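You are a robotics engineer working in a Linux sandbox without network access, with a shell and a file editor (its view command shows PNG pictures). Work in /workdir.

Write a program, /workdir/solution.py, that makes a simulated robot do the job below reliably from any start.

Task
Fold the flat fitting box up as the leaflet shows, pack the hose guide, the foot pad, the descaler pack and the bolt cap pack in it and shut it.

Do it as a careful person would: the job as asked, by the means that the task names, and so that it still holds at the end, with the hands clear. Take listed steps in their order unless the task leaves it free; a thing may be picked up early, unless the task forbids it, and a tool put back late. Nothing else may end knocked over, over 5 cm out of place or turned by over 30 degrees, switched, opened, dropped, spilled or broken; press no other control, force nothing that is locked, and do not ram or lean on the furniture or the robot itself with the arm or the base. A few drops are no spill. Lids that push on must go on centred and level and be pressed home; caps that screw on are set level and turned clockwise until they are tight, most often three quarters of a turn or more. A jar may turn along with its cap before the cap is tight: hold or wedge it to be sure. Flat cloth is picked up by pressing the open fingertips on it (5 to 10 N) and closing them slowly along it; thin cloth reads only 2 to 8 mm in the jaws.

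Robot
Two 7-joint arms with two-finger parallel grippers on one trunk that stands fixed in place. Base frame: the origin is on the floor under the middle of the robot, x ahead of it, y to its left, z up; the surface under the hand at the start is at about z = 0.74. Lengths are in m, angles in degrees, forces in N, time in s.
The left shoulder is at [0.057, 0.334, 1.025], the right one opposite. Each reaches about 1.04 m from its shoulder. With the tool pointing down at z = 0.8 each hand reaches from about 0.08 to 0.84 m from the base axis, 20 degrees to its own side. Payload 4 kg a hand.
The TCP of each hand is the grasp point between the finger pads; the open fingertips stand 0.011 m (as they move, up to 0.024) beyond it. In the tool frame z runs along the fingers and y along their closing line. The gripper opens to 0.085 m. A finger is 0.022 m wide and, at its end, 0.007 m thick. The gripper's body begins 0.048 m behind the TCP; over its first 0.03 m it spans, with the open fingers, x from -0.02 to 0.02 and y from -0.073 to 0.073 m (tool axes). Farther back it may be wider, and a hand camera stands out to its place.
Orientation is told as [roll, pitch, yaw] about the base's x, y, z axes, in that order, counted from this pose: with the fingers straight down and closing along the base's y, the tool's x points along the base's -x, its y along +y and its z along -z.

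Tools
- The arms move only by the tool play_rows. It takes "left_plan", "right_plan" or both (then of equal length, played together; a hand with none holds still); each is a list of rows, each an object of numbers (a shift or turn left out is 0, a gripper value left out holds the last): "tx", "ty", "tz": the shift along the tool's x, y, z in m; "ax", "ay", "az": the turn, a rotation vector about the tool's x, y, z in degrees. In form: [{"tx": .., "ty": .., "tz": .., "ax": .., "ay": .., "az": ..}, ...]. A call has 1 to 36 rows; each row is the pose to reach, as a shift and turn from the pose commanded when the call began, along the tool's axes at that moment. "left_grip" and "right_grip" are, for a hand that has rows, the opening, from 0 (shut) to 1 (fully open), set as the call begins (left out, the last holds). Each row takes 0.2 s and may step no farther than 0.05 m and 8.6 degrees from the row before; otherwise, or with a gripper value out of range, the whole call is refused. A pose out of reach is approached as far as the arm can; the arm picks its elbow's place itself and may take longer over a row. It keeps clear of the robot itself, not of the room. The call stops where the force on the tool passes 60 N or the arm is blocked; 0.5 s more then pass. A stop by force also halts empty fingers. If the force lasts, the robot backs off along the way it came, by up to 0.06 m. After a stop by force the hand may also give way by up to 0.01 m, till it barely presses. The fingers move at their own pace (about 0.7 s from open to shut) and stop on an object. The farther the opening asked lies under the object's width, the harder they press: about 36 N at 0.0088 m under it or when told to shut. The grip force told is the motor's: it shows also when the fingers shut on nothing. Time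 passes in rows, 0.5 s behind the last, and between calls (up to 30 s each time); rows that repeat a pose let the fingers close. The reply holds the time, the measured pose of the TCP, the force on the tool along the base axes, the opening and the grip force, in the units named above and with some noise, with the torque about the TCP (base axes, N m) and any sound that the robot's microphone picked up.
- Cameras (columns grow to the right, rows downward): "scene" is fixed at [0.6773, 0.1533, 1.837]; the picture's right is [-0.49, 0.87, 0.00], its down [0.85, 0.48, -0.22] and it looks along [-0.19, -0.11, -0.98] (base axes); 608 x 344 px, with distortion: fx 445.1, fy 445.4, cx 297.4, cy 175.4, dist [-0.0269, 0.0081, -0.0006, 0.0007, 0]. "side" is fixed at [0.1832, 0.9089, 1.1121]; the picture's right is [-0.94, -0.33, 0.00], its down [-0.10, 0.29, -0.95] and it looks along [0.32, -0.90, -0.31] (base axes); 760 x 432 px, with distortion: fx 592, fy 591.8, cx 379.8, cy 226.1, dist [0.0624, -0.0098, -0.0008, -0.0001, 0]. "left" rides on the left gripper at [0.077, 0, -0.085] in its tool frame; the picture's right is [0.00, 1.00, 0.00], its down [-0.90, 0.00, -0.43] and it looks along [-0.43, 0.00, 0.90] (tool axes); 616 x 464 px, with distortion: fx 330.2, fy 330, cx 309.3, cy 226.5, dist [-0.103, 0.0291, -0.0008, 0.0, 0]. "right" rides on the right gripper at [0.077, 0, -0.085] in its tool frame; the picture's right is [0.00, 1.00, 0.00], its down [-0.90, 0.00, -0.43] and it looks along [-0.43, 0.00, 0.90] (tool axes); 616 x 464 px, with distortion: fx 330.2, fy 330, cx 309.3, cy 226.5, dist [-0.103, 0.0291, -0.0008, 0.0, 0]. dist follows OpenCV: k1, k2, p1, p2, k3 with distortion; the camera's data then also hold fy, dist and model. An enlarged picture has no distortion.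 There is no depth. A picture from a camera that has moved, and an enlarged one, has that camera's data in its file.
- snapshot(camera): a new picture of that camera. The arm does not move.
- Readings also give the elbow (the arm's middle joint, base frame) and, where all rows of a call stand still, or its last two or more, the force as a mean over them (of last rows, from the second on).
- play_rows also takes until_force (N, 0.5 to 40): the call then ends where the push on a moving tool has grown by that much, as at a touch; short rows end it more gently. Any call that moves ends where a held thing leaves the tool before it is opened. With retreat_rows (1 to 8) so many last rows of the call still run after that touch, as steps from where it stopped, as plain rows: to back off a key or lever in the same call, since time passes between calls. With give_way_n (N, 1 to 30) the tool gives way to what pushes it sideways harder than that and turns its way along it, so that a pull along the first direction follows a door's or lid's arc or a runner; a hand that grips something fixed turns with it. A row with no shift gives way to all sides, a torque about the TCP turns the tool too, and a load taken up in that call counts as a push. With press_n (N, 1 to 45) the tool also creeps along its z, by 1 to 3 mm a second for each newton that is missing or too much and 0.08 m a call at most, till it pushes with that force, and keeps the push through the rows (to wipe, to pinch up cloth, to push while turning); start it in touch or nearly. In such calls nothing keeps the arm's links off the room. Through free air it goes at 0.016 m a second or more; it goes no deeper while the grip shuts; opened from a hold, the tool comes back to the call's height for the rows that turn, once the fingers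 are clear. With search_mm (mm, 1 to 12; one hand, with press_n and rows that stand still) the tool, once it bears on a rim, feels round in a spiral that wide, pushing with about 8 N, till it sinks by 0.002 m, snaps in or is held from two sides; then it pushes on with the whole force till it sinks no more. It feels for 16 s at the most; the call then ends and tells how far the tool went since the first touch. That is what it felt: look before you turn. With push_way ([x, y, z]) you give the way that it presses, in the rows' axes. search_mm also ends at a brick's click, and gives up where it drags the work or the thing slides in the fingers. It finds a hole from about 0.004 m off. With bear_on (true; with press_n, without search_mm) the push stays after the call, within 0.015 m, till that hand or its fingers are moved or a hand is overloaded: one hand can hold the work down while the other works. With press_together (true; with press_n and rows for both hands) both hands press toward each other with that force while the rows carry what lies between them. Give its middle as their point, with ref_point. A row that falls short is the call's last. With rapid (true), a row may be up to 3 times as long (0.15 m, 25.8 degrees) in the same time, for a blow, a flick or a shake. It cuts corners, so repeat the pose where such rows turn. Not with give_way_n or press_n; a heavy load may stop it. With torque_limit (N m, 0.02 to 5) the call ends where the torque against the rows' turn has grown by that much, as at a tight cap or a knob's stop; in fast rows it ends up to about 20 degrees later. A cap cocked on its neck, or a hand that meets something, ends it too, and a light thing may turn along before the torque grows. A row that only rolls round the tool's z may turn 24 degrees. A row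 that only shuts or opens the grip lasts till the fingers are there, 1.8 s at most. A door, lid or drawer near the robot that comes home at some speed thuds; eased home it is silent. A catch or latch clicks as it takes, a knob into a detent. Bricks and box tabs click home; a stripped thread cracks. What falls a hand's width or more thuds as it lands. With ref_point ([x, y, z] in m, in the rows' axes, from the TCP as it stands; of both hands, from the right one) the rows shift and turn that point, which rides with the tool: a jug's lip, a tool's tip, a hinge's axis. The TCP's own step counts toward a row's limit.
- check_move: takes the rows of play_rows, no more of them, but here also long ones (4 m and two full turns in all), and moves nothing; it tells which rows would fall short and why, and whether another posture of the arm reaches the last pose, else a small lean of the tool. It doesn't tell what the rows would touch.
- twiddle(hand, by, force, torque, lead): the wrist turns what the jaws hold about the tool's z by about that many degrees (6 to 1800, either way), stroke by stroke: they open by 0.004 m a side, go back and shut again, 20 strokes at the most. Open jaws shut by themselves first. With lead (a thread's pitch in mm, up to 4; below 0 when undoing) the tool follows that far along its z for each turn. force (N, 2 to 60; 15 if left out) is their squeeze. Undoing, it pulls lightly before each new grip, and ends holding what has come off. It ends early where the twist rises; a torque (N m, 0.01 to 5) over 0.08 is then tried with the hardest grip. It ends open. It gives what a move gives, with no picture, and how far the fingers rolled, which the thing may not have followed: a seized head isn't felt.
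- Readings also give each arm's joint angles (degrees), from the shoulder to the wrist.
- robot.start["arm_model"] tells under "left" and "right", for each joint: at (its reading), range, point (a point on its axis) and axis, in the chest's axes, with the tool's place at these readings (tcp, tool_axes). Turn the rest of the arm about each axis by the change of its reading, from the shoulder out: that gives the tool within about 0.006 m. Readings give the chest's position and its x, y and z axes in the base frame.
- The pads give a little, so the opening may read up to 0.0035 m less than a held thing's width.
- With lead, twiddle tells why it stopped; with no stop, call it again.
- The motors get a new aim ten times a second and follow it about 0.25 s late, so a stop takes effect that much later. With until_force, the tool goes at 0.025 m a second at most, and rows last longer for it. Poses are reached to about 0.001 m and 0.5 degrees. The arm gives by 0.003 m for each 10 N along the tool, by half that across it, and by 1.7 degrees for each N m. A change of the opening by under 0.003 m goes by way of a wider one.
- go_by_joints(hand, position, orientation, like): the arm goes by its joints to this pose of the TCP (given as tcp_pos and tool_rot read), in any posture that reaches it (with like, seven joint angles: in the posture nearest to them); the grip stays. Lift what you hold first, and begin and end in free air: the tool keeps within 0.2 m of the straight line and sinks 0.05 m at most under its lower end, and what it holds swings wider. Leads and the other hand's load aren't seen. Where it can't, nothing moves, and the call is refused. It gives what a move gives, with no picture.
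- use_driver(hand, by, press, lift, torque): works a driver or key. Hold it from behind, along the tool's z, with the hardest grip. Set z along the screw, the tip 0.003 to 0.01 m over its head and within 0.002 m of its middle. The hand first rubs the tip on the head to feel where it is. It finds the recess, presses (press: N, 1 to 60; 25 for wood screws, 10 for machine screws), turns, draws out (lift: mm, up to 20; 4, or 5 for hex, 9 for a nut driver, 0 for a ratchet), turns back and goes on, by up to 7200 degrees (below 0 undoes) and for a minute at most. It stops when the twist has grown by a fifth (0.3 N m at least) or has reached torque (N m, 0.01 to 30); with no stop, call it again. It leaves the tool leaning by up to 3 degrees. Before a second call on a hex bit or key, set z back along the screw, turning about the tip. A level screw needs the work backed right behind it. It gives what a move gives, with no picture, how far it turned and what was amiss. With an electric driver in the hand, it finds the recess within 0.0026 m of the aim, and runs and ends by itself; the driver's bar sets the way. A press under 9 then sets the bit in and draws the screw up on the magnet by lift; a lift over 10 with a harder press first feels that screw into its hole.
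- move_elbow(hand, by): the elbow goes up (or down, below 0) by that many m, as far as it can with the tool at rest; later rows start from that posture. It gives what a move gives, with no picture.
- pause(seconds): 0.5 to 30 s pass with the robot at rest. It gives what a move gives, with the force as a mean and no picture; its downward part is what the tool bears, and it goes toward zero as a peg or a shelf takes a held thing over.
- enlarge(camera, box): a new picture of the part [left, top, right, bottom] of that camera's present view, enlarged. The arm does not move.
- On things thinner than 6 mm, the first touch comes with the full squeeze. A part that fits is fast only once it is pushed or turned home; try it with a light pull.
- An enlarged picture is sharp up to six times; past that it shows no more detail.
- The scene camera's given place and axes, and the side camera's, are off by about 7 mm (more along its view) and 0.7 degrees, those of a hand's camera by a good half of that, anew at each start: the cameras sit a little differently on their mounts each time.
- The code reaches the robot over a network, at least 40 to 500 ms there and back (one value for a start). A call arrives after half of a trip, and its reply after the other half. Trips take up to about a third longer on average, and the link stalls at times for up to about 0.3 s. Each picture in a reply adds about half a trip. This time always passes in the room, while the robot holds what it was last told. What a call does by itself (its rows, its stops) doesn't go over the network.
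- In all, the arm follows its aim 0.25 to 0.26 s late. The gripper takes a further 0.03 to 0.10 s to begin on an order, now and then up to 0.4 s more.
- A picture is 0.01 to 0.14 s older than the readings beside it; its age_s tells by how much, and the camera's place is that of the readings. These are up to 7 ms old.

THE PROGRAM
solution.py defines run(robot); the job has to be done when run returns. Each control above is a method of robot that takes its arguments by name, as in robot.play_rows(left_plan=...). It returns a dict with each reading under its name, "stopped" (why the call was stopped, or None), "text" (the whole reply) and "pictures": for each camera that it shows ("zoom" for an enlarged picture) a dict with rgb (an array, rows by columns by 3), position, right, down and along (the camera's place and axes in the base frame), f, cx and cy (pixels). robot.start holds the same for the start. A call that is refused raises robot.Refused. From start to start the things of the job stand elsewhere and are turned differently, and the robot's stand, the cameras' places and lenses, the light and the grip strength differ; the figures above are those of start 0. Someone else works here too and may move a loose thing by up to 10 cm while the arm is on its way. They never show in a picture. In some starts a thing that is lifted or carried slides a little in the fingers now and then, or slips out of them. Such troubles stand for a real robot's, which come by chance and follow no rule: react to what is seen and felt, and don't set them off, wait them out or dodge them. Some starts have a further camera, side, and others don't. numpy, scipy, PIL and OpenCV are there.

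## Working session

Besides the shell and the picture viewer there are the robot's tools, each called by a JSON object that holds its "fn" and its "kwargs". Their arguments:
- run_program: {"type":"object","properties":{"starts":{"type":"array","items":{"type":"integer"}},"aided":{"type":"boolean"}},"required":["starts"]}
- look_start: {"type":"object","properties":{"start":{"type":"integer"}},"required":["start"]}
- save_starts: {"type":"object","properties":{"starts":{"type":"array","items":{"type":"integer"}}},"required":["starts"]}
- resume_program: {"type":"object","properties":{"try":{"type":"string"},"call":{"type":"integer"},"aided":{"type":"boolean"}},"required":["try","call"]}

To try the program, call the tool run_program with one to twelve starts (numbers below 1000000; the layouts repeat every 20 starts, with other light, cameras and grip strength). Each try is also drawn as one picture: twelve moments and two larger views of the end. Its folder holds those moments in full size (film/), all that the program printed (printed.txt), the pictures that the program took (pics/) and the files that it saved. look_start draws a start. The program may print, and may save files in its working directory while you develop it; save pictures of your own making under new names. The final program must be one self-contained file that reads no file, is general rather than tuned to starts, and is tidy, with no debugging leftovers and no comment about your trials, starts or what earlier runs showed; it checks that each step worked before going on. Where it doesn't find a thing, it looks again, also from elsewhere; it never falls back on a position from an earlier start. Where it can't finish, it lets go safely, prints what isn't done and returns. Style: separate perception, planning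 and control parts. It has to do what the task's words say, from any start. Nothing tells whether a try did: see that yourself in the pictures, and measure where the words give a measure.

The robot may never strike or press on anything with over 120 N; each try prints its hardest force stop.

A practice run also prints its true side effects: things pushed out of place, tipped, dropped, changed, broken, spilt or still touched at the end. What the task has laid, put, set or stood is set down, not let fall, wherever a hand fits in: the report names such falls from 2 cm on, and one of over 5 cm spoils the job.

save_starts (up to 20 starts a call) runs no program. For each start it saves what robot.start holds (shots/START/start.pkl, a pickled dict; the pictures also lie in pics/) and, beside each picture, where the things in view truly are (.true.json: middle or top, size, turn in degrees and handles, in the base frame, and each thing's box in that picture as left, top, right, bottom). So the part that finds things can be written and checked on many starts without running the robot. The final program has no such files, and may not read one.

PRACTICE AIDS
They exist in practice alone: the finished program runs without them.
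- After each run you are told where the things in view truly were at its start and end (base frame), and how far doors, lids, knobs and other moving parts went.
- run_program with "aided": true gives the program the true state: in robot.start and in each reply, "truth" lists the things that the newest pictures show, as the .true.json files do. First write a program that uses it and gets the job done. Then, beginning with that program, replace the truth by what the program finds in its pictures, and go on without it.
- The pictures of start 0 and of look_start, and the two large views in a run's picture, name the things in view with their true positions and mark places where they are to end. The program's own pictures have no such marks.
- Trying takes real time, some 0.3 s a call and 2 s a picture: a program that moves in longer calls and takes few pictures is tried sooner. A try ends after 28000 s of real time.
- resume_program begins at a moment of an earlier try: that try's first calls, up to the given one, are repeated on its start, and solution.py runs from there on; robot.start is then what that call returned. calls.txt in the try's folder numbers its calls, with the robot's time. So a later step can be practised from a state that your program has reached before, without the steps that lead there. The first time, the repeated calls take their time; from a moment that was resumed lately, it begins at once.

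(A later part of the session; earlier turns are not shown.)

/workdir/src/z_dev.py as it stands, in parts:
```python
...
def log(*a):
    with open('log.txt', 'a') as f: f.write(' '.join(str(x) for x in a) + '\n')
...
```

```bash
            self.spots[name] = self.eyes.find_part(name, hand, before.centre, self.box, 110)
            if self.spots[name] and gap(self.grasp(name, hand).aim.frame, grasp.aim.frame) < (20, 0):
                return hand, self.grasp(name, hand)
        raise Trouble(f'the {name} does not stay put')

    def pack(self, name):
        rig, part = self.rig, PARTS[name]
        hand, grasp = self.hover_over(name)
        spot = self.spots[name]
        rig.go({hand: [grasp.aim.plus(Z * height) for height in (TRAVEL, 62)]}, grip={hand: grasp.opening})
        rig.go({hand: grasp.aim.plus(Z * 18)}, step=20, rest=1)
        rig.move({hand: grasp.aim}, until_force=8)
        require(rig.where(hand)[2] < grasp.aim.place[2] + 5, f'the fingers do not get down beside the {name}')
        self.gripping = (hand, grasp.opening)
        rig.go({hand: rig.aim[hand]}, grip={hand: part.width - 12}, rest=4)
        require(abs(rig.opening[hand] - part.width) < 6, f'the fingers missed the {name}')
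        try:
            self.carry_in(name, hand, spot, grasp.aim)
        finally:
            place = self.box.local(rig.where(hand))
            self.spots[name] = Spot(self.box.world((*place[:2], 0)), spot.yaw + rig.aim[hand].yaw - grasp.aim.yaw)
            if rig.opening[hand] < part.width - 6:
                self.gripping = None
        goal = rig.aim[hand]
        rig.go({hand: goal}, grip={hand: part.width + 7}, rest=3)
        self.gripping = None
        rig.go({hand: [goal.plus(Z * 25), goal.plus(Z * TRAVEL)]}, step=25, rest=2)
        self.spots[name] = spot = self.eyes.find_part(name, hand, goal.place, self.box, 40)
        require(spot and length(self.box.local(spot.centre)[:2] - part.slot) < 14, f'the {name} is not in its place')

    def carry_in(self, name, hand, spot, grip):
        """Takes a gripped part into the box and down until the floor bears it."""
        rig = self.rig
        rig.go({hand: grip.plus(Z * (CARRY_LOW - GRIP_HEIGHT))}, laden=True, step=20)
        way = way_to_box(hand, rig.aim[hand], setting_down(name, hand, spot, grip, self.box), self.box)
        rig.go({hand: way}, laden=True, step=35, rest=2)
        self.look()
        goal = setting_down(name, hand, spot, grip, self.box)
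        height = rig.aim[hand].place[2] - goal.place[2]
        rig.go({hand: [goal.plus(Z * min(60, height)), goal.plus(Z * 22)]}, laden=True, step=20, rest=1)
        rig.move({hand: goal.plus(-Z * 4)}, until_force=2.5)
        require(rig.opening[hand] > PARTS[name].width - 6, f'the {name} slipped out of the fingers')


def run(robot):
    job = Job(robot)
    steps = job.steps()
    while steps and job.attempt(*steps[0]):
        steps.pop(0)
    if steps:
        print('Not done: ' + '; '.join(what for what, _, _ in steps) + '.')
    else:
        print('The box is folded, packed and shut.')
E
cat > src/z_dev.py <<'E'


import pickle, sys, time, os, traceback
np.set_printoptions(suppress=True, linewidth=200)
def log(*a):
    with open('log.txt', 'a') as f: f.write(' '.join(str(x) for x in a) + '\n')
def print(*a): log('PRINT', *a); sys.stdout.write(' '.join(str(x) for x in a) + '\n')
TRUE_NAMES = {'front wall': 'front', 'wall top': 'ridge', 'inner wall': 'inner', 'back wall': 'back', 'lid': 'lid', 'lid flap': 'flap'}
for _a, _b in (('right', 'near'), ('left', 'far')):
    TRUE_NAMES.update({f'{_a} side': f'{_b} side', f'{_a} lid wing': f'{_b} wing', f'{_a} front ear': f'{_b} front ear', f'{_a} back ear': f'{_b} back ear'})
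SHORT = lambda n: ''.join(w[0] for w in n.split()) if ' ' in n else n
class Spy:
    def __init__(s, robot): s.r, s.calls, s.truth, s.fresh, s.t, s.nv, s.nl = robot, 0, {}, set(), 0, 0, 0
    def __getattr__(s, k):
        f = getattr(s.r, k)
        if k in ('start', 'Refused'): return f
        def call(**a):
            s.calls += 1
            try: r = f(**a)
            except s.r.Refused as e: log(s.calls, 'REFUSED', k, e); raise
            if 't' in r: s.t = r['t']
            if k not in ('snapshot', 'enlarge'): s.fresh = set()
            else:
                for t in r.get('truth') or []:
                    n = t['name'].replace('flat fitting box ', ''); o = s.truth.get(n)
                    if o and n in (*PARTS, 'flat fitting box') and length(np.subtract(o['centre'], t['centre'])) > .015: log('     MOVED', n, o['centre'], t['centre'], o['yaw'], t['yaw'])
                    s.truth[n] = t; s.fresh.add(n)
            for l in r['text'].split('\n'):
                if 'left_tcp_pos' in r and not re.match(r'(left|right)[_ ]|t:|chest', l): log('     >>', l[:130])
            return r
        return call
def caller(*skip):
    f = sys._getframe(2)
    while f.f_code.co_name in skip: f = f.f_back
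    return f'{f.f_code.co_name}:{f.f_lineno}'
_play0 = Rig._play
def _play(s, rows, grip, way, options):
    out = _play0(s, rows, grip, way, options)
    box = JOB.box or Box((0, 0, 0), 0); o = f"{s.robot.calls} {s.robot.t:.0f}s {caller('move', 'go', 'press', 'travel', 'relax')}"
    for h in rows:
        d, a = gap(rows[h][-1].frame, s.tool[h]); lim = np.abs(s.joints[h]) > (172, 123, 172, 142, 172, 114, 172)
        o += f' | {h[0]} {np.round(box.local(s.where(h)), 1)} F{np.round(s.force[h] @ box.axes, 1)} w{s.opening[h]:.0f}'
        if length(s.force[h]) < 2.5 and (d > 6 or a > 2.5) and not options: o += f' SHORT {d:.0f} {a:.0f}'
        if lim.any() or s.joints[h][3] < 12: o += f' LIMIT {s.joints[h]}'
    log(re.sub(r'\[ ', '[', re.sub(' +', ' ', o)))
    return out
Rig._play = _play
_view0 = View.__init__
def _view(s, camera, picture, place, limbs):
    _view0(s, camera, picture, place, limbs)
    s.raw = dict({k: v for k, v in picture.items() if k != 'rgb'}, png=cv2.imencode('.png', picture['rgb'])[1])
View.__init__ = _view
def dump(tag, views, **more):
    os.makedirs('looks', exist_ok=True); n = SPY.nl; SPY.nl += 1
    V = [dict(pic=v.raw, place=v.given[:3, 3], limbs=v.limbs, error=v.camera.error, tint=v.camera.tint) for v in views]
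    pickle.dump(dict(tag=tag, views=V, truth=dict(SPY.truth), **more), open(f'looks/{n:03d}.pkl', 'wb')); return n
def box_log(tag, eyes, before, box, views, loose):
    n = dump(tag, views, before=(before.centre, before.yaw, before.folds), box=(box.centre, box.yaw, box.folds), loose=list(loose))
    o = f'  LOOK {n} {tag} {np.round(box.centre, 1)} {box.yaw:.1f} ag {eyes.finder.agreement(box, views):.2f} ' + ' '.join(f'{SHORT(k)}={box.folds[k]:.0f}' for k in loose)
    b = SPY.truth.get('flat fitting box')
    if b:
        o += f" | err {np.round(box.centre - (b['centre'][0] * 1000, b['centre'][1] * 1000, 749), 1)} {wrapped(box.yaw - b['yaw'] + 180):.1f} tilt {b['tilt']} "
        o += ' '.join(f"{SHORT(m)}={SPY.truth[t]['now']:.0f}" for t, m in TRUE_NAMES.items() if t in SPY.fresh and (m in loose or abs(SPY.truth[t]['now'] - box.folds[m]) > 4))
    log(re.sub(r'\[ ', '[', re.sub(r'(?<=\S) +', ' ', o)))
_track0, _cal0, _top0, _find0 = Eyes.track, Eyes.calibrate, TopView.__init__, TopView.find
def _track(s, box, views, loose):
    try: found = _track0(s, box, views, loose)
    except Trouble: box_log('LOST ' + caller('look'), s, box, box, views, loose); raise
    box_log(caller('look'), s, box, found, views, loose); return found
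def _cal(s, box, views, height_doubt):
    try: found = _cal0(s, box, views, height_doubt)
    except Trouble: box_log('LOST calibrate', s, box, box, views, ()); raise
    box_log('calibrate', s, box, found, views, ()); return found
def _top(s, views, middle, reach, cell): _top0(s, views, middle, reach, cell); s.args = (views, middle, reach, cell)
def _find(s, part, yaw_step, least):
    spot = _find0(s, part, yaw_step, least); name = [n for n in PARTS if PARTS[n] is part][0]
    n = dump('part ' + name, s.args[0], args=s.args[1:], spot=spot and tuple(spot))
    o = f'  PART {n} {name} ' + (f'{np.round(JOB.box.local(spot.centre))} {spot.yaw}' if spot else 'NONE')
    t = SPY.truth.get(name)
    if t: o += f" | true {np.round(JOB.box.local(vec(*t['centre'][:2], t['foot_top_z'][0]) * 1000))} {t['yaw']} tilt {t['tilt']}"
    log(re.sub(r'\[ ', '[', re.sub(r'(?<=\S) +', ' ', o))); return spot
Eyes.track, Eyes.calibrate, TopView.__init__, TopView.find = _track, _cal, _top, _find
class Out(pickle.Pickler):
    def persistent_id(s, o):
        if o is SPY: return 'SPY'
        if isinstance(o, Hold): return [n for n, v in globals().items() if v is o][0]
        if isinstance(o, type) and globals().get(o.__name__) is o: return o.__name__
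class In(pickle.Unpickler):
    def persistent_load(s, n): return globals()[n]
RESUME = os.path.exists('/workdir/resume.txt') and open('/workdir/resume.txt').read().split()
def run(robot):
    global JOB, SPY
    SPY = Spy(robot); first = 0; resumed = RESUME and robot.start.get('t', 1) > 0
    if resumed:
        JOB, SPY.calls, SPY.t = In(open(f'/workdir/runs/{RESUME[0]}/state_{RESUME[1]}.pkl', 'rb')).load(); first = int(RESUME[1])
    else: JOB = Job(SPY)
    if os.path.exists('/workdir/hack.py'): exec(open('/workdir/hack.py').read(), globals())
    for k, step in list(enumerate(JOB.steps()))[first:]:
        if k:
            with open(f'state_{k}.pkl', 'wb') as f: Out(f).dump((JOB, SPY.calls, SPY.t))
        log(f'=== step {k} {step[0]} after call {SPY.calls}')
        try:
            if not JOB.attempt(*step): print('NOT DONE', step[0]); break
        except Exception: log(traceback.format_exc()); raise
        if resumed and len(RESUME) > 2 and k >= int(RESUME[2]): break
    else: print('DONE')
E
cat > mka.sh <<'E'
#!/bin/bash
cd /workdir/src; cat a_geometry.py b_things.py c_perception.py d_planning.py e_control.py f_job.py z_dev.py > ../solution.py; python3 -m py_compile ../solution.py
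E
cat > mkf.sh <<'E'
#!/bin/bash
cd /workdir/src; cat a_geometry.py b_things.py c_perception.py d_planning.py e_control.py f_job.py > ../solution.py; python3 -m py_compile ../solution.py
E
chmod +x mk?.sh; ./mka.sh; rm -f resume.txt hack.py; python3 -m pyflakes solution.py 2>&1 | head
cat > dev/t8.py <<'E'
import pickle,sys,time,glob,json
exec(open('/workdir/solution.py').read().split('import pickle, sys')[0])
np.set_printoptions(suppress=True,precision=1)
class R: pass
for n in range(int(sys.argv[1]),20,2):
    r=R();r.start=pickle.load(open(f'/workdir/shots/{n}/start.pkl','rb'));T={}
    for f in glob.glob(f'/workdir/shots/{n}/pics/*.true.json'):
        j=json.load(open(f))
        for t in (j if isinstance(j,list) else j['things']):T[t['name']]=t
    j=Job(r);t0=time.time();b=j.eyes.find_blank(j.eyes.first_views);t=T['flat fitting box']
    print(n,b and (b.centre-(t['centre'][0]*1000,t['centre'][1]*1000,749),round(wrapped(b.yaw-t['yaw']+180),1),round(j.eyes.finder.agreement(b,j.eyes.first_views),2)),round(time.time()-t0,1),j.eyes.mount[LEFT])
E
python3 dev/t8.py 0 > /tmp/a.txt 2>&1 & python3 dev/t8.py 1 > /tmp/b.txt 2>&1; wait; cat /tmp/a.txt /tmp/b.txt | sed 's/np.float64//g;s/array//'
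```

```text
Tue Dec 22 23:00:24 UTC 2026
python3.13: No module named pyflakes
0 (([-3.5, -1.7, -0.8]), -0.2, (0.99)) 2.7 [ 77.3  -2.  -83.6]
2 (([-0.8, -0.7, -3.1]), -0.1, (1.0)) 2.4 [ 77.5   1.9 -83.9]
4 (([-0.9, -3. ,  1.4]), 0.3, (0.99)) 2.8 [ 77.3  -1.8 -83.8]
6 (([-4. , -0.5, -1. ]), 0.1, (0.99)) 1.5 [ 78.4  -0.2 -84. ]
8 (([-5.4, -0.9,  3.6]), -0.1, (1.0)) 2.0 [ 78.6  -0.3 -84. ]
10 (([-3. ,  2.3,  1.9]), -0.1, (1.0)) 1.7 [ 77.6  -1.7 -83.6]
12 (([-0.5,  3. , -0.5]), -0.2, (0.99)) 2.0 [ 75.6   1.2 -83.6]
14 (([0.6, 0.3, 0.7]), -0.5, (0.92)) 2.4 [ 75.5  -1.4 -83.9]
16 (([ 1.2,  1.3, -0.8]), -0.5, (1.0)) 2.3 [ 77.1   2.4 -83.8]
18 (([-5.2,  1. ,  4.2]), 0.4, (0.99)) 2.6 [ 78.5  -0.9 -83.9]
1 (([-8. , -2.1, -0.7]), -0.1, (0.99)) 2.6 [ 78.2  -1.3 -83.8]
3 (([-2.2,  0.3,  5. ]), -0.3, (0.99)) 2.2 [ 76.6   1.5 -84.2]
5 (([ 0.2, -2.7, -2.9]), -0.5, (0.99)) 3.1 [ 75.5  -0.6 -83.9]
7 (([ 3.6,  0.5, -8.5]), 0.5, (0.99)) 2.1 [ 77.1  -1.5 -84.1]
9 (([-2. ,  2.4, -3. ]), 0.1, (0.99)) 1.8 [ 77.    1.5 -84.3]
11 (([-0.9,  2. , -2.8]), -0.1, (0.99)) 2.1 [ 77.6  -1.2 -83.9]
13 (([-0.2, -2.1, -0.8]), 0.6, (0.99)) 2.3 [ 76.8  -1.4 -83.9]
15 (([-3.1, -5.4, -3.6]), -0.0, (0.98)) 2.3 [ 78.   -1.6 -83.8]
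17 (([ 3.8, -3.4, -2.1]), 0.1, (1.0)) 2.6 [ 78.2  -0.8 -84. ]
19 (([ 2.5,  0.5, -2.4]), -0.8, (0.99)) 2.3 [ 76.2  -1.2 -83.8]
```

```bash
cd /workdir; sed -i 's/grasp.aim.frame) < (20, 0):/grasp.aim.frame)[0] < 20:/' src/f_job.py; ./mka.sh; cat > lg3.sh <<'E'
#!/bin/bash
# lg3.sh run from_step to_step [width]
sed -n "/^=== step $2 /,/^=== step $(($3+1)) /p" /workdir/runs/$1/log.txt | cut -c1-${4:-170}
E
cat > sm.sh <<'E'
#!/bin/bash
# sm.sh runprefix : troubles and notable lines
for d in /workdir/runs/$1*; do echo "## $(basename $d) $(grep -oE '^[0-9]+ [0-9]+s' $d/log.txt | tail -1)"; grep -E "PRINT|MOVED|LOST|NONE|REFUSED|Error|${2:-xxxx}" $d/log.txt | cut -c1-200; done
E
chmod +x sm.sh
```

```text
(no output)
```

{"fn": "run_program", "kwargs": {"starts": [10,38], "aided": true}}

```text
start 10: the program ran to its end; ended at 669 s after 369 calls; force stops 0; side effects: none; picture: runs/042_start10/film.png
truly, at the start (base frame, m): flat fitting box middle [0.455, 0.208, 0.75], turned 177.0 degrees; hose guide middle [0.589, 0.426, 0.757], turned 3.0 degrees; flat fitting box inside top [0.455, 0.207, 0.752], turned 177.0 degrees; foot pad middle [0.471, 0.473, 0.757], turned 38.0 degrees; descaler pack middle [0.453, -0.174, 0.757], turned -6.0 degrees; bolt cap pack middle [0.584, -0.191, 0.757], turned 86.0 degrees; flat fitting box right lid wing middle [0.339, -0.001, 0.75], turned to 0.0 degrees (shut 90.0, open 0.0); flat fitting box lid middle [0.444, -0.003, 0.75], turned to 0.0 degrees (shut 90.0, open 0.0); flat fitting box lid flap middle [0.439, -0.101, 0.75], turned to 0.0 degrees (shut 90.0, open 0.0); flat fitting box right back ear middle [0.334, 0.107, 0.75], turned to 0.0 degrees (shut 90.0, open 0.0); flat fitting box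 back wall middle [0.449, 0.1, 0.75], turned to -0.0 degrees (shut 90.0, open 0.0); flat fitting box left lid wing middle [0.549, -0.011, 0.75], turned to 0.0 degrees (shut 90.0, open 0.0); flat fitting box inner wall middle [0.463, 0.376, 0.75], turned to -0.0 degrees (shut 90.0, open 0.0); flat fitting box left back ear middle [0.565, 0.095, 0.75], turned to 0.0 degrees (shut 90.0, open 0.0); flat fitting box wall top middle [0.462, 0.346, 0.75], turned to -0.0 degrees (shut 90.0, open 0.0); fitting box kit board middle [0.541, 0.135, 0.744], turned -93.0 degrees
truly, at the end (base frame, m): flat fitting box middle [0.445, 0.211, 0.75], turned 179.0 degrees; hose guide middle [0.48, 0.242, 0.76], turned 2.0 degrees; flat fitting box inside top [0.445, 0.209, 0.752], turned 179.0 degrees; foot pad middle [0.477, 0.177, 0.76], turned 24.0 degrees; descaler pack middle [0.407, 0.179, 0.76], turned 89.0 degrees; bolt cap pack middle [0.408, 0.248, 0.76], turned 88.0 degrees; flat fitting box wall top middle [0.446, 0.289, 0.803], turned to 93.2 degrees (shut 90.0, open 0.0); flat fitting box back wall middle [0.443, 0.128, 0.777], turned to 87.6 degrees (shut 90.0, open 0.0); flat fitting box front wall middle [0.447, 0.293, 0.777], turned to 89.5 degrees (shut 90.0, open 0.0); flat fitting box lid flap middle [0.446, 0.281, 0.782], turned to 87.5 degrees (shut 90.0, open 0.0); flat fitting box inner wall middle [0.446, 0.286, 0.777], turned to 86.0 degrees (shut 90.0, open 0.0); flat fitting box left back ear middle [0.503, 0.131, 0.777], turned to 89.5 degrees (shut 90.0, open 0.0); flat fitting box right front ear middle [0.387, 0.291, 0.777], turned to 89.6 degrees (shut 90.0, open 0.0); flat fitting box left front ear middle [0.506, 0.288, 0.777], turned to 89.6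 degrees (shut 90.0, open 0.0); flat fitting box right back ear middle [0.384, 0.134, 0.777], turned to 89.5 degrees (shut 90.0, open 0.0); flat fitting box lid middle [0.445, 0.204, 0.804], turned to 92.2 degrees (shut 90.0, open 0.0)
truly, parts that move: flat fitting box right lid wing turns from 90 (shut) to 0 (open) degrees: 0 at the start, 0 to 154.3 on the way, 88.2 at the end; flat fitting box lid turns from 90 (shut) to 0 (open) degrees: 0 at the start, -0.3 to 92.2 on the way, 92.2 at the end; flat fitting box lid flap turns from 90 (shut) to 0 (open) degrees: 0 at the start, 0 to 104.5 on the way, 87.5 at the end; flat fitting box right back ear turns from 90 (shut) to 0 (open) degrees: 0 at the start, -77.5 to 162.7 on the way, 89.5 at the end; flat fitting box back wall turns from 90 (shut) to 0 (open) degrees: -0 at the start, -0.2 to 90.6 on the way, 87.6 at the end; flat fitting box left lid wing turns from 90 (shut) to 0 (open) degrees: 0 at the start, 0 to 151.7 on the way, 88.3 at the end; flat fitting box inner wall turns from 90 (shut) to 0 (open) degrees: -0 at the start, -0 to 138.3 on the way, 86 at the end; flat fitting box left back ear turns from 90 (shut) to 0 (open) degrees: 0 at the start, -78.6 to 162 on the way, 89.5 at the end
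Trouble in "pack the hose guide": the fingers missed the hose guide
DONE

start 38: the program ran to its end; ended at 540 s after 322 calls; force stops 0; side effects: none; picture: runs/042_start38/film.png
truly, at the start (base frame, m): flat fitting box middle [0.44, 0.061, 0.75], turned -178.0 degrees; hose guide middle [0.409, 0.297, 0.757], turned 141.0 degrees; flat fitting box inside top [0.44, 0.059, 0.752], turned -178.0 degrees; foot pad middle [0.33, 0.402, 0.757], turned 122.0 degrees; descaler pack middle [0.417, -0.439, 0.757], turned 119.0 degrees; bolt cap pack middle [0.37, -0.353, 0.757], turned 125.0 degrees; flat fitting box lid flap middle [0.453, -0.249, 0.75], turned to 0.0 degrees (shut 90.0, open 0.0); flat fitting box lid middle [0.449, -0.15, 0.75], turned to 0.0 degrees (shut 90.0, open 0.0); flat fitting box left lid wing middle [0.554, -0.149, 0.75], turned to 0.0 degrees (shut 90.0, open 0.0); flat fitting box inner wall middle [0.432, 0.228, 0.75], turned to -0.0 degrees (shut 90.0, open 0.0); flat fitting box wall top middle [0.434, 0.199, 0.75], turned to -0.0 degrees (shut 90.0, open 0.0); flat fitting box left front ear middle [0.55, 0.173, 0.75], turned to -0.0 degrees (shut 90.0, open 0.0); flat fitting box front wall middle [0.435, 0.169, 0.75], turned to -0.0 degrees (shut 90.0, open 0.0); flat fitting box right lid wing middle [0.344, -0.158, 0.75], turned to 0.0 degrees (shut 90.0, open 0.0); flat fitting box back wall middle [0.444, -0.047, 0.75], turned to -0.0 degrees (shut 90.0, open 0.0); flat fitting box left back ear middle [0.56, -0.042, 0.75], turned to 0.0 degrees (shut 90.0, open 0.0)
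truly, at the end (base frame, m): flat fitting box middle [0.433, 0.038, 0.751], turned -180.0 degrees; hose guide middle [0.406, 0.312, 0.757], turned 146.0 degrees; flat fitting box inside top [0.433, 0.037, 0.752], turned -180.0 degrees; foot pad middle [0.33, 0.402, 0.757], turned 122.0 degrees; descaler pack middle [0.418, -0.439, 0.757], turned 119.0 degrees; bolt cap pack middle [0.37, -0.353, 0.757], turned 125.0 degrees; flat fitting box inner wall middle [0.433, 0.165, 0.808], turned to 68.3 degrees (shut 90.0, open 0.0); flat fitting box right back ear middle [0.374, -0.039, 0.776], turned to 92.6 degrees (shut 90.0, open 0.0); flat fitting box left front ear middle [0.492, 0.118, 0.776], turned to 88.0 degrees (shut 90.0, open 0.0); flat fitting box wall top middle [0.433, 0.168, 0.78], turned to 3.3 degrees (shut 90.0, open 0.0); flat fitting box left side middle [0.521, 0.038, 0.777], turned to 91.8 degrees (shut 90.0, open 0.0); flat fitting box front wall middle [0.433, 0.143, 0.764], turned to 31.6 degrees (shut 90.0, open 0.0); flat fitting box right side middle [0.345, 0.038, 0.777], turned to 91.8 degrees (shut 90.0, open 0.0); flat fitting box right front ear middle [0.374, 0.117, 0.776], turned to 88.0 degrees (shut 90.0, open 0.0); flat fitting box back wall middle [0.433, -0.07, 0.751], turned to -0.1 degrees (shut 90.0, open 0.0); flat fitting box left back ear middle [0.492, -0.038, 0.776], turned to 94.5 degrees (shut 90.0, open 0.0)
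truly, parts that move: flat fitting box lid flap turns from 90 (shut) to 0 (open) degrees: 0 at the start, 0 to 0.3 on the way, 0.3 at the end; flat fitting box lid turns from 90 (shut) to 0 (open) degrees: 0 at the start, -0.3 to 0.1 on the way, 0 at the end; flat fitting box left lid wing turns from 90 (shut) to 0 (open) degrees: 0 at the start, 0 to 0 on the way, 0 at the end; flat fitting box inner wall turns from 90 (shut) to 0 (open) degrees: -0 at the start, -0 to 123.9 on the way, 68.3 at the end; flat fitting box wall top turns from 90 (shut) to 0 (open) degrees: -0 at the start, -0 to 13.5 on the way, 3.3 at the end; flat fitting box left front ear turns from 90 (shut) to 0 (open) degrees: -0 at the start, -78.5 to 147.3 on the way, 88 at the end; flat fitting box front wall turns from 90 (shut) to 0 (open) degrees: -0 at the start, -0.2 to 90.5 on the way, 31.6 at the end; flat fitting box right lid wing turns from 90 (shut) to 0 (open) degrees: 0 at the start, 0 to 0 on the way, 0 at the end
Trouble in "roll the front wall": a move was stopped: stopped in row 3 (left hand): the held thing left the tool; the commanded pose is now the measured one
Trouble in "roll the front wall": the front wall sprang open
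Trouble in "roll the front wall": the front wall sprang open
Trouble in "roll the front wall": the front wall sprang open
NOT DONE roll the front wall
```

```bash
cd /workdir; grep -E "LOOK|PART|PRINT|SHORT|LIMIT|MOVED" runs/042_start10/log.txt | cut -c1-130; grep feel_h runs/042_start*/log.txt
```

```text
  LOOK 0 calibrate [455.2 208.5 750. ] -2.9 ag 0.99 | err [0.2 0.5 1. ] 0.1 tilt 0 
  LOOK 1 calibrate [455.1 208.5 749.3] -2.9 ag 0.99 | err [0.1 0.5 0.3] 0.1 tilt 0 
  PART 2 hose guide [124. 224. 0.] 0 | true [123. 224. -0.] 3.0 tilt 0
  PART 3 foot pad [0. 260. 0.] 0 | true [2. 265. -0.] 38.0 tilt 0
  PART 4 descaler pack [16. -381. 0.] 176 | true [17. -382. -0.] -6.0 tilt 0
  PART 5 bolt cap pack [148. -393. 0.] 88 | true [149. -392. -0.] 86.0 tilt 0
  LOOK 6 hold:1177 [454.9 207.9 749.3] -2.9 ag 1.00 | err [-0.1 -0.1 0.3] 0.1 tilt 0 
  LOOK 7 hold:1184 [455.4 209.2 749.3] -2.9 ag 1.00 | err [-0.6 0.2 0.3] 0.1 tilt 0 
  LOOK 8 lift_edge:1228 [454.5 209.5 749.3] -2.4 ag 1.00 fs=32 | err [0.5 -0.5 0.3] -0.4 tilt 0 fs=32
  LOOK 9 fold_edge:1262 [454.5 209.5 749.3] -2.2 ag 1.00 fs=94 ffe=-44 fbe=-43 | err [-0.5 -0.5 0.3] -0.2 tilt 0 fs=94 ffe=-43 fbe
54 107s rise:1196 | r [-5.6 -53.7 18.8] F[0. 0.2 0.3] w0 SHORT 10 2
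  LOOK 10 hold:1177 [451.8 203.9 749.3] -2.5 ag 1.00 | err [0.8 -0.1 0.3] -0.5 tilt 0 
  LOOK 11 hold:1184 [451.4 203.9 749.3] -2.4 ag 1.00 | err [0.4 -0.1 0.3] -0.4 tilt 0 
  LOOK 12 lift_edge:1228 [452.2 204.1 749.3] -1.9 ag 0.99 ns=35 | err [0.2 0.1 0.3] 0.1 tilt 0 ns=34
  LOOK 13 fold_edge:1262 [452.8 204.3 749.3] -1.7 ag 0.99 ns=96 nfe=-43 nbe=-43 | err [-0.2 -0.7 0.3] 0.3 tilt 0 ns=94 nfe=-43 nbe
  LOOK 14 fold_ear:1297 [452.7 205.2 749.3] -1.9 ag 1.00 ns=89 nbe=91 | err [-0.3 0.2 0.3] 0.1 tilt 0 ns=89 nbe=94
  LOOK 15 fold_ear:1297 [452.9 204.6 749.3] -1.9 ag 1.00 fs=87 fbe=91 | err [-0.1 -0.4 0.3] 0.1 tilt 0 fs=86 fbe=93
101 200s rise:1196 | l [-3.2 46.3 30.2] F[-0.5 0.5 0.4] w0 SHORT 9 1
  LOOK 16 hold:1177 [450.2 206.6 749.3] -1.6 ag 1.00 | err [-0.8 0.6 0.3] -0.6 tilt 0 
  LOOK 17 hold:1184 [451.4 208.2 749.3] -1.4 ag 1.00 | err [-0.6 0.2 0.3] -0.4 tilt 0 
  LOOK 18 fold_ear:1297 [451.6 208.1 749.3] -1.4 ag 1.00 fs=88 ffe=84 | err [-0.4 0.1 0.3] -0.4 tilt 0 fs=86 ffe=85
  LOOK 19 fold_ear:1297 [451.4 208.2 749.3] -1.3 ag 1.00 ns=86 nfe=87 | err [-0.6 0.2 0.3] -0.3 tilt 0 ns=89 nfe=86
  LOOK 20 lift_edge:1228 [452.7 207.6 749.3] -1.5 ag 0.98 inner=32 | err [0.7 0.6 0.3] -0.5 tilt 0 inner=30
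147 292s rise:1196 | r [-7.1 -42.6 15.5] F[0.1 0.1 0.2] w0 SHORT 11 3
154 306s rise:1196 | r [-56.9 65.6 65.7] F[0. -0.1 0.5] w0 SHORT 16 2
  LOOK 21 roll_front:1330 [449.8 207.1 749.3] -1.7 ag 1.00 front=89 | err [-0.2 0.1 0.3] 0.3 tilt 0 front=90
  LOOK 22 hold:1177 [449.8 207.2 749.3] -1.5 ag 1.00 | err [-0.2 0.2 0.3] 0.5 tilt 0 
  LOOK 23 hold:1184 [450.3 207. 749.3] -1.6 ag 1.00 | err [0.3 -0. 0.3] 0.4 tilt 0 
  LOOK 24 lift_edge:1228 [450.8 206.7 749.3] -2.1 ag 1.00 fw=26 | err [-0.2 0.7 0.3] -0.1 tilt 0 fw=28
  LOOK 25 fold_edge:1262 [451.3 206.7 749.3] -2.4 ag 1.00 fw=88 | err [0.3 0.7 0.3] -0.4 tilt 0 fw=88
  LOOK 26 lift_edge:1228 [451.4 206.8 749.3] -1.6 ag 1.00 nw=33 | err [0.4 -0.2 0.3] 0.4 tilt 0 nw=34
  LOOK 27 fold_edge:1262 [451.2 206.3 749.3] -1.5 ag 1.00 nw=91 | err [0.2 -0.7 0.3] 0.5 tilt 0 nw=90
  LOOK 28 lift_edge:1228 [450.8 207.5 749.3] -1.4 ag 1.00 flap=36 | err [-0.2 -0.5 0.3] 0.6 tilt 0 flap=36
  LOOK 29 fold_edge:1262 [450.7 207.5 749.3] -1.4 ag 0.99 flap=59 | err [-0.3 -0.5 0.3] 0.6 tilt 0 flap=58
230 434s rise:1196 | l [-6.9 -169.6 27.9] F[-0.5 0.2 0.3] w0 SHORT 7 1
  LOOK 30 hold:1177 [450.1 209.3 749.3] -1.7 ag 1.00 | err [1.1 0.3 0.3] 0.3 tilt 0 
  LOOK 31 hold:1184 [450.4 208.8 749.3] -1.8 ag 0.98 | err [1.4 -0.2 0.3] 0.2 tilt 0 
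  LOOK 32 raise_lid:1367 [447.6 209.7 749.3] -1.6 ag 0.91 back=34 lid=5 flap=58 | err [0.6 -0.3 0.3] 0.4 tilt 0 flap=58
  PART 33 hose guide [134. 219. 0.] 4 | true [135. 220. -0.] 3.0 tilt 0
PRINT Trouble in "pack the hose guide": the fingers missed the hose guide
     MOVED hose guide [0.589, 0.426, 0.757] [0.654, 0.473, 0.757] 3.0 4.0
  LOOK 34 look_afresh:1137 [447.8 210.3 749.3] -1.6 ag 1.00 | err [0.8 0.3 0.3] 0.4 tilt 0 
  PART 35 hose guide [198. 266. 0.] 4 | true [199. 268. -0.] 4.0 tilt 0
  PART 36 hose guide [198. 267. 0.] 4 | true [199. 268. -0.] 4.0 tilt 0
     MOVED hose guide [0.654, 0.473, 0.757] [0.478, 0.242, 0.832] 4.0 -1.0
  LOOK 37 carry_in:1459 [447. 209.6 749.3] -1.4 ag 0.96 | err [0. -0.4 0.3] 0.6 tilt 0 
     MOVED hose guide [0.478, 0.242, 0.832] [0.477, 0.242, 0.76] -1.0 -2.0
  PART 38 hose guide [29. 31. 3.] 356 | true [29. 33. 3.] -2.0 tilt 0
  PART 39 foot pad [16. 262. 0.] 0 | true [17. 264. -0.] 38.0 tilt 0
     MOVED foot pad [0.471, 0.473, 0.757] [0.479, 0.175, 0.832] 38.0 23.0
  LOOK 40 carry_in:1459 [449.8 209.3 749.3] -1.8 ag 1.00 | err [-0.2 -0.7 0.3] 0.2 tilt 0 
     MOVED foot pad [0.479, 0.175, 0.832] [0.482, 0.176, 0.76] 23.0 23.0
  PART 41 foot pad [31. -34. 3.] 0 | true [33. -32. 3.] 23.0 tilt 0
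  PART 42 descaler pack [15. -382. 0.] 172 | true [15. -383. -0.] -6.0 tilt 0
     MOVED descaler pack [0.453, -0.174, 0.757] [0.415, 0.179, 0.832] -6.0 89.0
  LOOK 43 carry_in:1459 [450.4 209.9 749.3] -2.2 ag 1.00 | err [0.4 -0.1 0.3] -0.2 tilt 0 
     MOVED descaler pack [0.415, 0.179, 0.832] [0.411, 0.179, 0.76] 89.0 88.0
  PART 44 descaler pack [-38. -32. 3.] 88 | true [-38. -32. 3.] 88.0 tilt 0
  PART 45 bolt cap pack [148. -396. 0.] 88 | true [149. -396. -0.] 86.0 tilt 0
     MOVED bolt cap pack [0.584, -0.191, 0.757] [0.414, 0.246, 0.832] 86.0 87.0
  LOOK 46 carry_in:1459 [448.9 210.9 749.3] -2.2 ag 0.95 | err [-0.1 0.9 0.3] -0.2 tilt 0 
     MOVED bolt cap pack [0.414, 0.246, 0.832] [0.408, 0.248, 0.76] 87.0 88.0
  PART 47 bolt cap pack [-43. 35. 3.] 88 | true [-42. 36. 3.] 88.0 tilt 0
  LOOK 48 hold:1177 [445.3 211.3 749.3] -1.1 ag 0.92 | err [0.3 0.3 0.3] -0.1 tilt 0 
  LOOK 49 hold:1184 [445.4 210.8 749.3] -1.2 ag 0.93 | err [0.4 -0.2 0.3] -0.2 tilt 0 
358 650s tuck_flap:1396 | r [-30. 89.6 96.7] F[0.8 1.9 0.1] w0 SHORT 56 8
  LOOK 50 tuck_flap:1398 [445.3 210.1 749.3] -1.1 ag 0.92 lid=81 | err [0.3 -0.9 0.3] -0.1 tilt 0 ridge=94 lid=81
  LOOK 51 shut_lid:1383 [445.8 210.3 749.3] -1.4 ag 0.97 lid=89 | err [0.8 -0.7 0.3] -0.4 tilt 0 lid=92
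PRINT DONE
runs/042_start10/log.txt:19 40s feel_height:1155 | r [-0.5 -189.3 25.5] F[0.3 -0.8 -0.6] w0
runs/042_start10/log.txt:20 42s feel_height:1156 | r [0.3 -189.9 2.2] F[0.4 -0.5 2. ] w0
runs/042_start10/log.txt:22 45s feel_height:1159 | r [2.4 -191.8 126.5] F[0.4 0.7 1.2] w0
runs/042_start38/log.txt:19 24s feel_height:1155 | r [-2.1 -188.1 24.4] F[0. 0.3 -0.1] w0
runs/042_start38/log.txt:20 26s feel_height:1156 | r [-1.3 -189.2 5.1] F[-0.9 0.2 0.1] w0
runs/042_start38/log.txt:22 28s feel_height:1159 | r [1.9 -190.7 127. ] F[-0.4 -0.7 0.1] w0
```

```bash
cd /workdir; ./lg3.sh 042_start38 7 7 150 | head -75
```

```text
=== step 7 roll the front wall after call 125
126 221s roll_front:1306 | l [-0.8 197.9 125.3] F[-0.1 -0.7 -0.4] w0
127 222s lift_edge:1222 | l [-0.8 197. 75.8] F[0.3 -0.2 -0.7] w85
128 224s lift_edge:1223 | l [-2.3 196.9 4.5] F[0.7 -0.2 1.3] w86
129 226s lift_edge:1224 | l [-1.6 197.1 0.3] F[0.2 1. 2.7] w85
130 229s lift_edge:1225 | l [-1.5 191.5 0. ] F[0.1 13.1 4.1] w86
131 231s lift_edge:1226 | l [-1.4 154.3 48.8] F[-0.3 5.9 10.6] w86
132 234s lift_edge:1227 | l [1.1 200.6 75.4] F[0. -0.2 0.2] w85
     MOVED hose guide [0.409, 0.297, 0.757] [0.406, 0.312, 0.757] 141.0 146.0
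  LOOK 20 lift_edge:1228 [439. 63.2 749.4] 3.9 ag 1.00 inner=32 | err [-0. 1.2 0.4] -0.1 tilt 0 inner=30
136 236s roll_front:1311 | l [51. 222.7 65.2] F[0.2 0. 0.2] w0
137 238s roll_front:1312 | l [52. 188.5 9.6] F[-0.2 -0.6 -0.2] w0
138 240s roll_front:1313 | l [50.6 95.3 96.9] F[-0.3 1. 1. ] w0
139 242s roll_front:1317 | l [52.2 76.9 94.6] F[-0.5 1.7 0.6] w46
140 244s roll_front:1318 | l [53.3 46.4 42.2] F[0.2 -3. 3.7] w47
     >> stopped in row 4 (left hand): the held thing left the tool; the commanded pose is now the measured one
141 246s roll_front:1322 | l [53.5 68.1 33.2] F[-2.1 -6.4 10.9] w36
     >> stopped in row 3 (left hand): the held thing left the tool; the commanded pose is now the measured one
142 247s roll_front:1322 | l [52.4 69.8 37.1] F[1. -3. 2.7] w35
PRINT Trouble in "roll the front wall": a move was stopped: stopped in row 3 (left hand): the held thing left the tool; the commanded pose is now the 
     >> stopped in row 1 (left hand): the force on the tool changed by as much as was asked; the commanded pose now lies on the row's line
143 248s withdraw:1205 | l [52.1 69.9 37.1] F[0.1 0.3 1.3] w35
144 250s withdraw:1206 | l [52.6 69.5 36.3] F[-0.2 0.6 0.1] w85
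145 251s withdraw:1210 | l [52.6 69.5 36.3] F[-0.1 0.8 -0.4] w85
146 253s withdraw:1212 | l [51. 70.2 165.8] F[0.2 0.3 0.2] w85
147 255s withdraw:1210 | r [-7.6 -38.7 6.1] F[-0.2 -0.2 0.1] w0 SHORT 8 2
148 257s withdraw:1212 | r [-7.8 -89.8 132.3] F[0.1 -0.1 0.4] w0
149 261s view_from:1133 | l [0.8 110. 240. ] F[-0.1 0.3 -0. ] w85 | r [-2. -268.3 240.3] F[-0.2 -0.3 0.6] w0
  LOOK 21 look_afresh:1137 [435.2 60.1 749.4] 4.3 ag 0.99 front=41 inner=32 ridge=42 | err [0.2 0.1 0.4] 0.3 tilt 0 front=45 ridge=3 inner=68
153 268s hold:1176 | r [1.7 -36.5 123.5] F[-0. 0. -0.4] w0 | l [60.5 129.5 124.5] F[0. 0. -0.2] w85
  LOOK 22 hold:1177 [434.7 60.1 749.4] 4.3 ag 0.91 | err [-0.3 0.1 0.4] 0.3 tilt 0 front=45 ridge=3 inner=68
157 271s hold:1180 | r [1.5 -34.3 13.9] F[0.3 0.2 0.3] w0
158 273s hold:1182 | r [1.6 -33.9 3.1] F[-7.8 -7.9 41.1] w0
159 275s hold:1183 | r [1.7 -33.9 3.2] F[-1. -0.6 40.9] w0
  LOOK 23 hold:1184 [434.6 60.5 749.4] 4.4 ag 0.86 | err [-1.4 -0.5 0.4] 0.4 tilt 0 ridge=3 inner=68
163 281s roll_front:1311 | l [52. 153.5 136.8] F[-0.2 0.2 -0. ] w0
164 283s roll_front:1312 | l [51.8 119.3 82.1] F[0.5 1.1 0. ] w0
165 284s roll_front:1313 | l [51.4 71.5 79.6] F[-0.1 1.3 1.5] w0
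166 286s roll_front:1317 | l [51. 58. 77.] F[0.2 0.8 1.9] w46
167 288s roll_front:1318 | l [52.2 55.8 45.3] F[-3.5 9.1 14.3] w53
168 289s roll_front:1322 | l [53.3 75.1 31.1] F[-1.3 4.3 9.4] w47
169 291s roll_front:1322 | l [53.3 75.5 29.4] F[0. -0.6 7.8] w47
170 292s roll_front:1322 | l [53.4 75.7 28.2] F[0.1 -1.3 7.5] w47
171 294s roll_front:1322 | l [53.7 76.9 28.4] F[1.4 -1.2 6. ] w47
     >> stopped in row 4 (left hand): the held thing left the tool; the commanded pose is now the measured one
172 295s press_tabs_home:1340 | l [53.4 78.4 20.9] F[-1.2 1.7 4. ] w52
173 297s rise:1196 | r [-2.8 -38.8 24.7] F[-0.1 0.3 0.6] w0 SHORT 7 2
174 298s rise:1197 | r [-3. -38.7 124.3] F[-0.8 0.4 0.3] w0
175 300s press_tabs_home:1344 | r [-52.6 76. 69.7] F[0.4 -0.4 -1.1] w0
176 302s press_tabs_home:1347 | r [-52.3 76.9 57.7] F[-3.3 -2.8 14.7] w0
177 304s press_tabs_home:1347 | r [-52.2 78.2 57.6] F[-4.7 -5.8 25.7] w0
178 306s press_tabs_home:1347 | r [-51.8 80.6 57.7] F[-6.3 -5. 34.4] w0
179 308s press_tabs_home:1347 | r [-51.1 84.3 57.5] F[-6.2 -5. 44.1] w0
180 310s rise:1196 | r [-55.5 73.9 74.2] F[0.1 -0.1 0.4] w0 SHORT 11 2
181 311s rise:1197 | r [-54.9 73.9 123.8] F[0.3 -0.2 -1.1] w0
182 313s press_tabs_home:1344 | r [-52.5 73.5 68.6] F[0.2 0.2 -0.4] w0
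183 315s press_tabs_home:1347 | r [-52.1 74.9 57.5] F[-3.2 -3.9 14.6] w0
184 317s press_tabs_home:1347 | r [-52.1 75.8 56.9] F[-3.4 -5.6 24. ] w0
185 318s press_tabs_home:1347 | r [-51.8 77.2 57.1] F[-4.3 -7.2 36.3] w0
186 320s press_tabs_home:1347 | r [-51.5 78.5 56.8] F[-7.8 -9. 45.3] w0
187 322s rise:1196 | r [-57.5 70.4 75.9] F[0.4 -0.1 0.3] w0 SHORT 10 2
188 323s rise:1197 | r [-57.9 69.6 125. ] F[0.1 -0.2 -0.8] w0
189 325s press_tabs_home:1344 | r [-49.4 75.6 72.8] F[0.1 0.3 -0.3] w0
190 327s press_tabs_home:1347 | r [-49.4 76.2 57.9] F[-1.4 -3.5 15.4] w0
191 329s press_tabs_home:1347 | r [-49.1 77.9 57.7] F[-3.9 -5.1 26.7] w0
192 330s press_tabs_home:1347 | r [-49. 79.8 57.5] F[-5.6 -5.6 35.7] w0
193 332s press_tabs_home:1347 | r [-48.2 82.5 57.5] F[-6.3 -5.6 45. ] w0
194 334s rise:1196 | r [-52.7 72.9 75.3] F[-0.2 -0.2 0.4] w0 SHORT 10 2
195 335s rise:1197 | r [-53. 71.4 124.9] F[0.8 1.7 -0.1] w0
196 336s roll_front:1325 | l [54.7 78.1 23.3] F[0.7 1.3 3.9] w48
197 339s roll_front:1326 | l [54.2 78.4 23.7] F[0.2 0.8 2.2] w85
198 341s roll_front:1328 | l [53.1 78.2 126. ] F[-0.2 -0.2 0.2] w85 | r [-82.5 -121.3 123.8] F[-0.1 -0.6 -0.2] w0
  LOOK 24 roll_front:1330 [434.3 62.8 749.4] 2.9 ag 0.84 front=26 | err [-0.7 11.8 0.4] -0.1 tilt 0 front=27 ridge=3 inner=68
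PRINT Trouble in "roll the front wall": the front wall sprang open
203 347s withdraw:1210 | l [51.3 77.2 125.8] F[-0.2 -0. 0. ] w85
```

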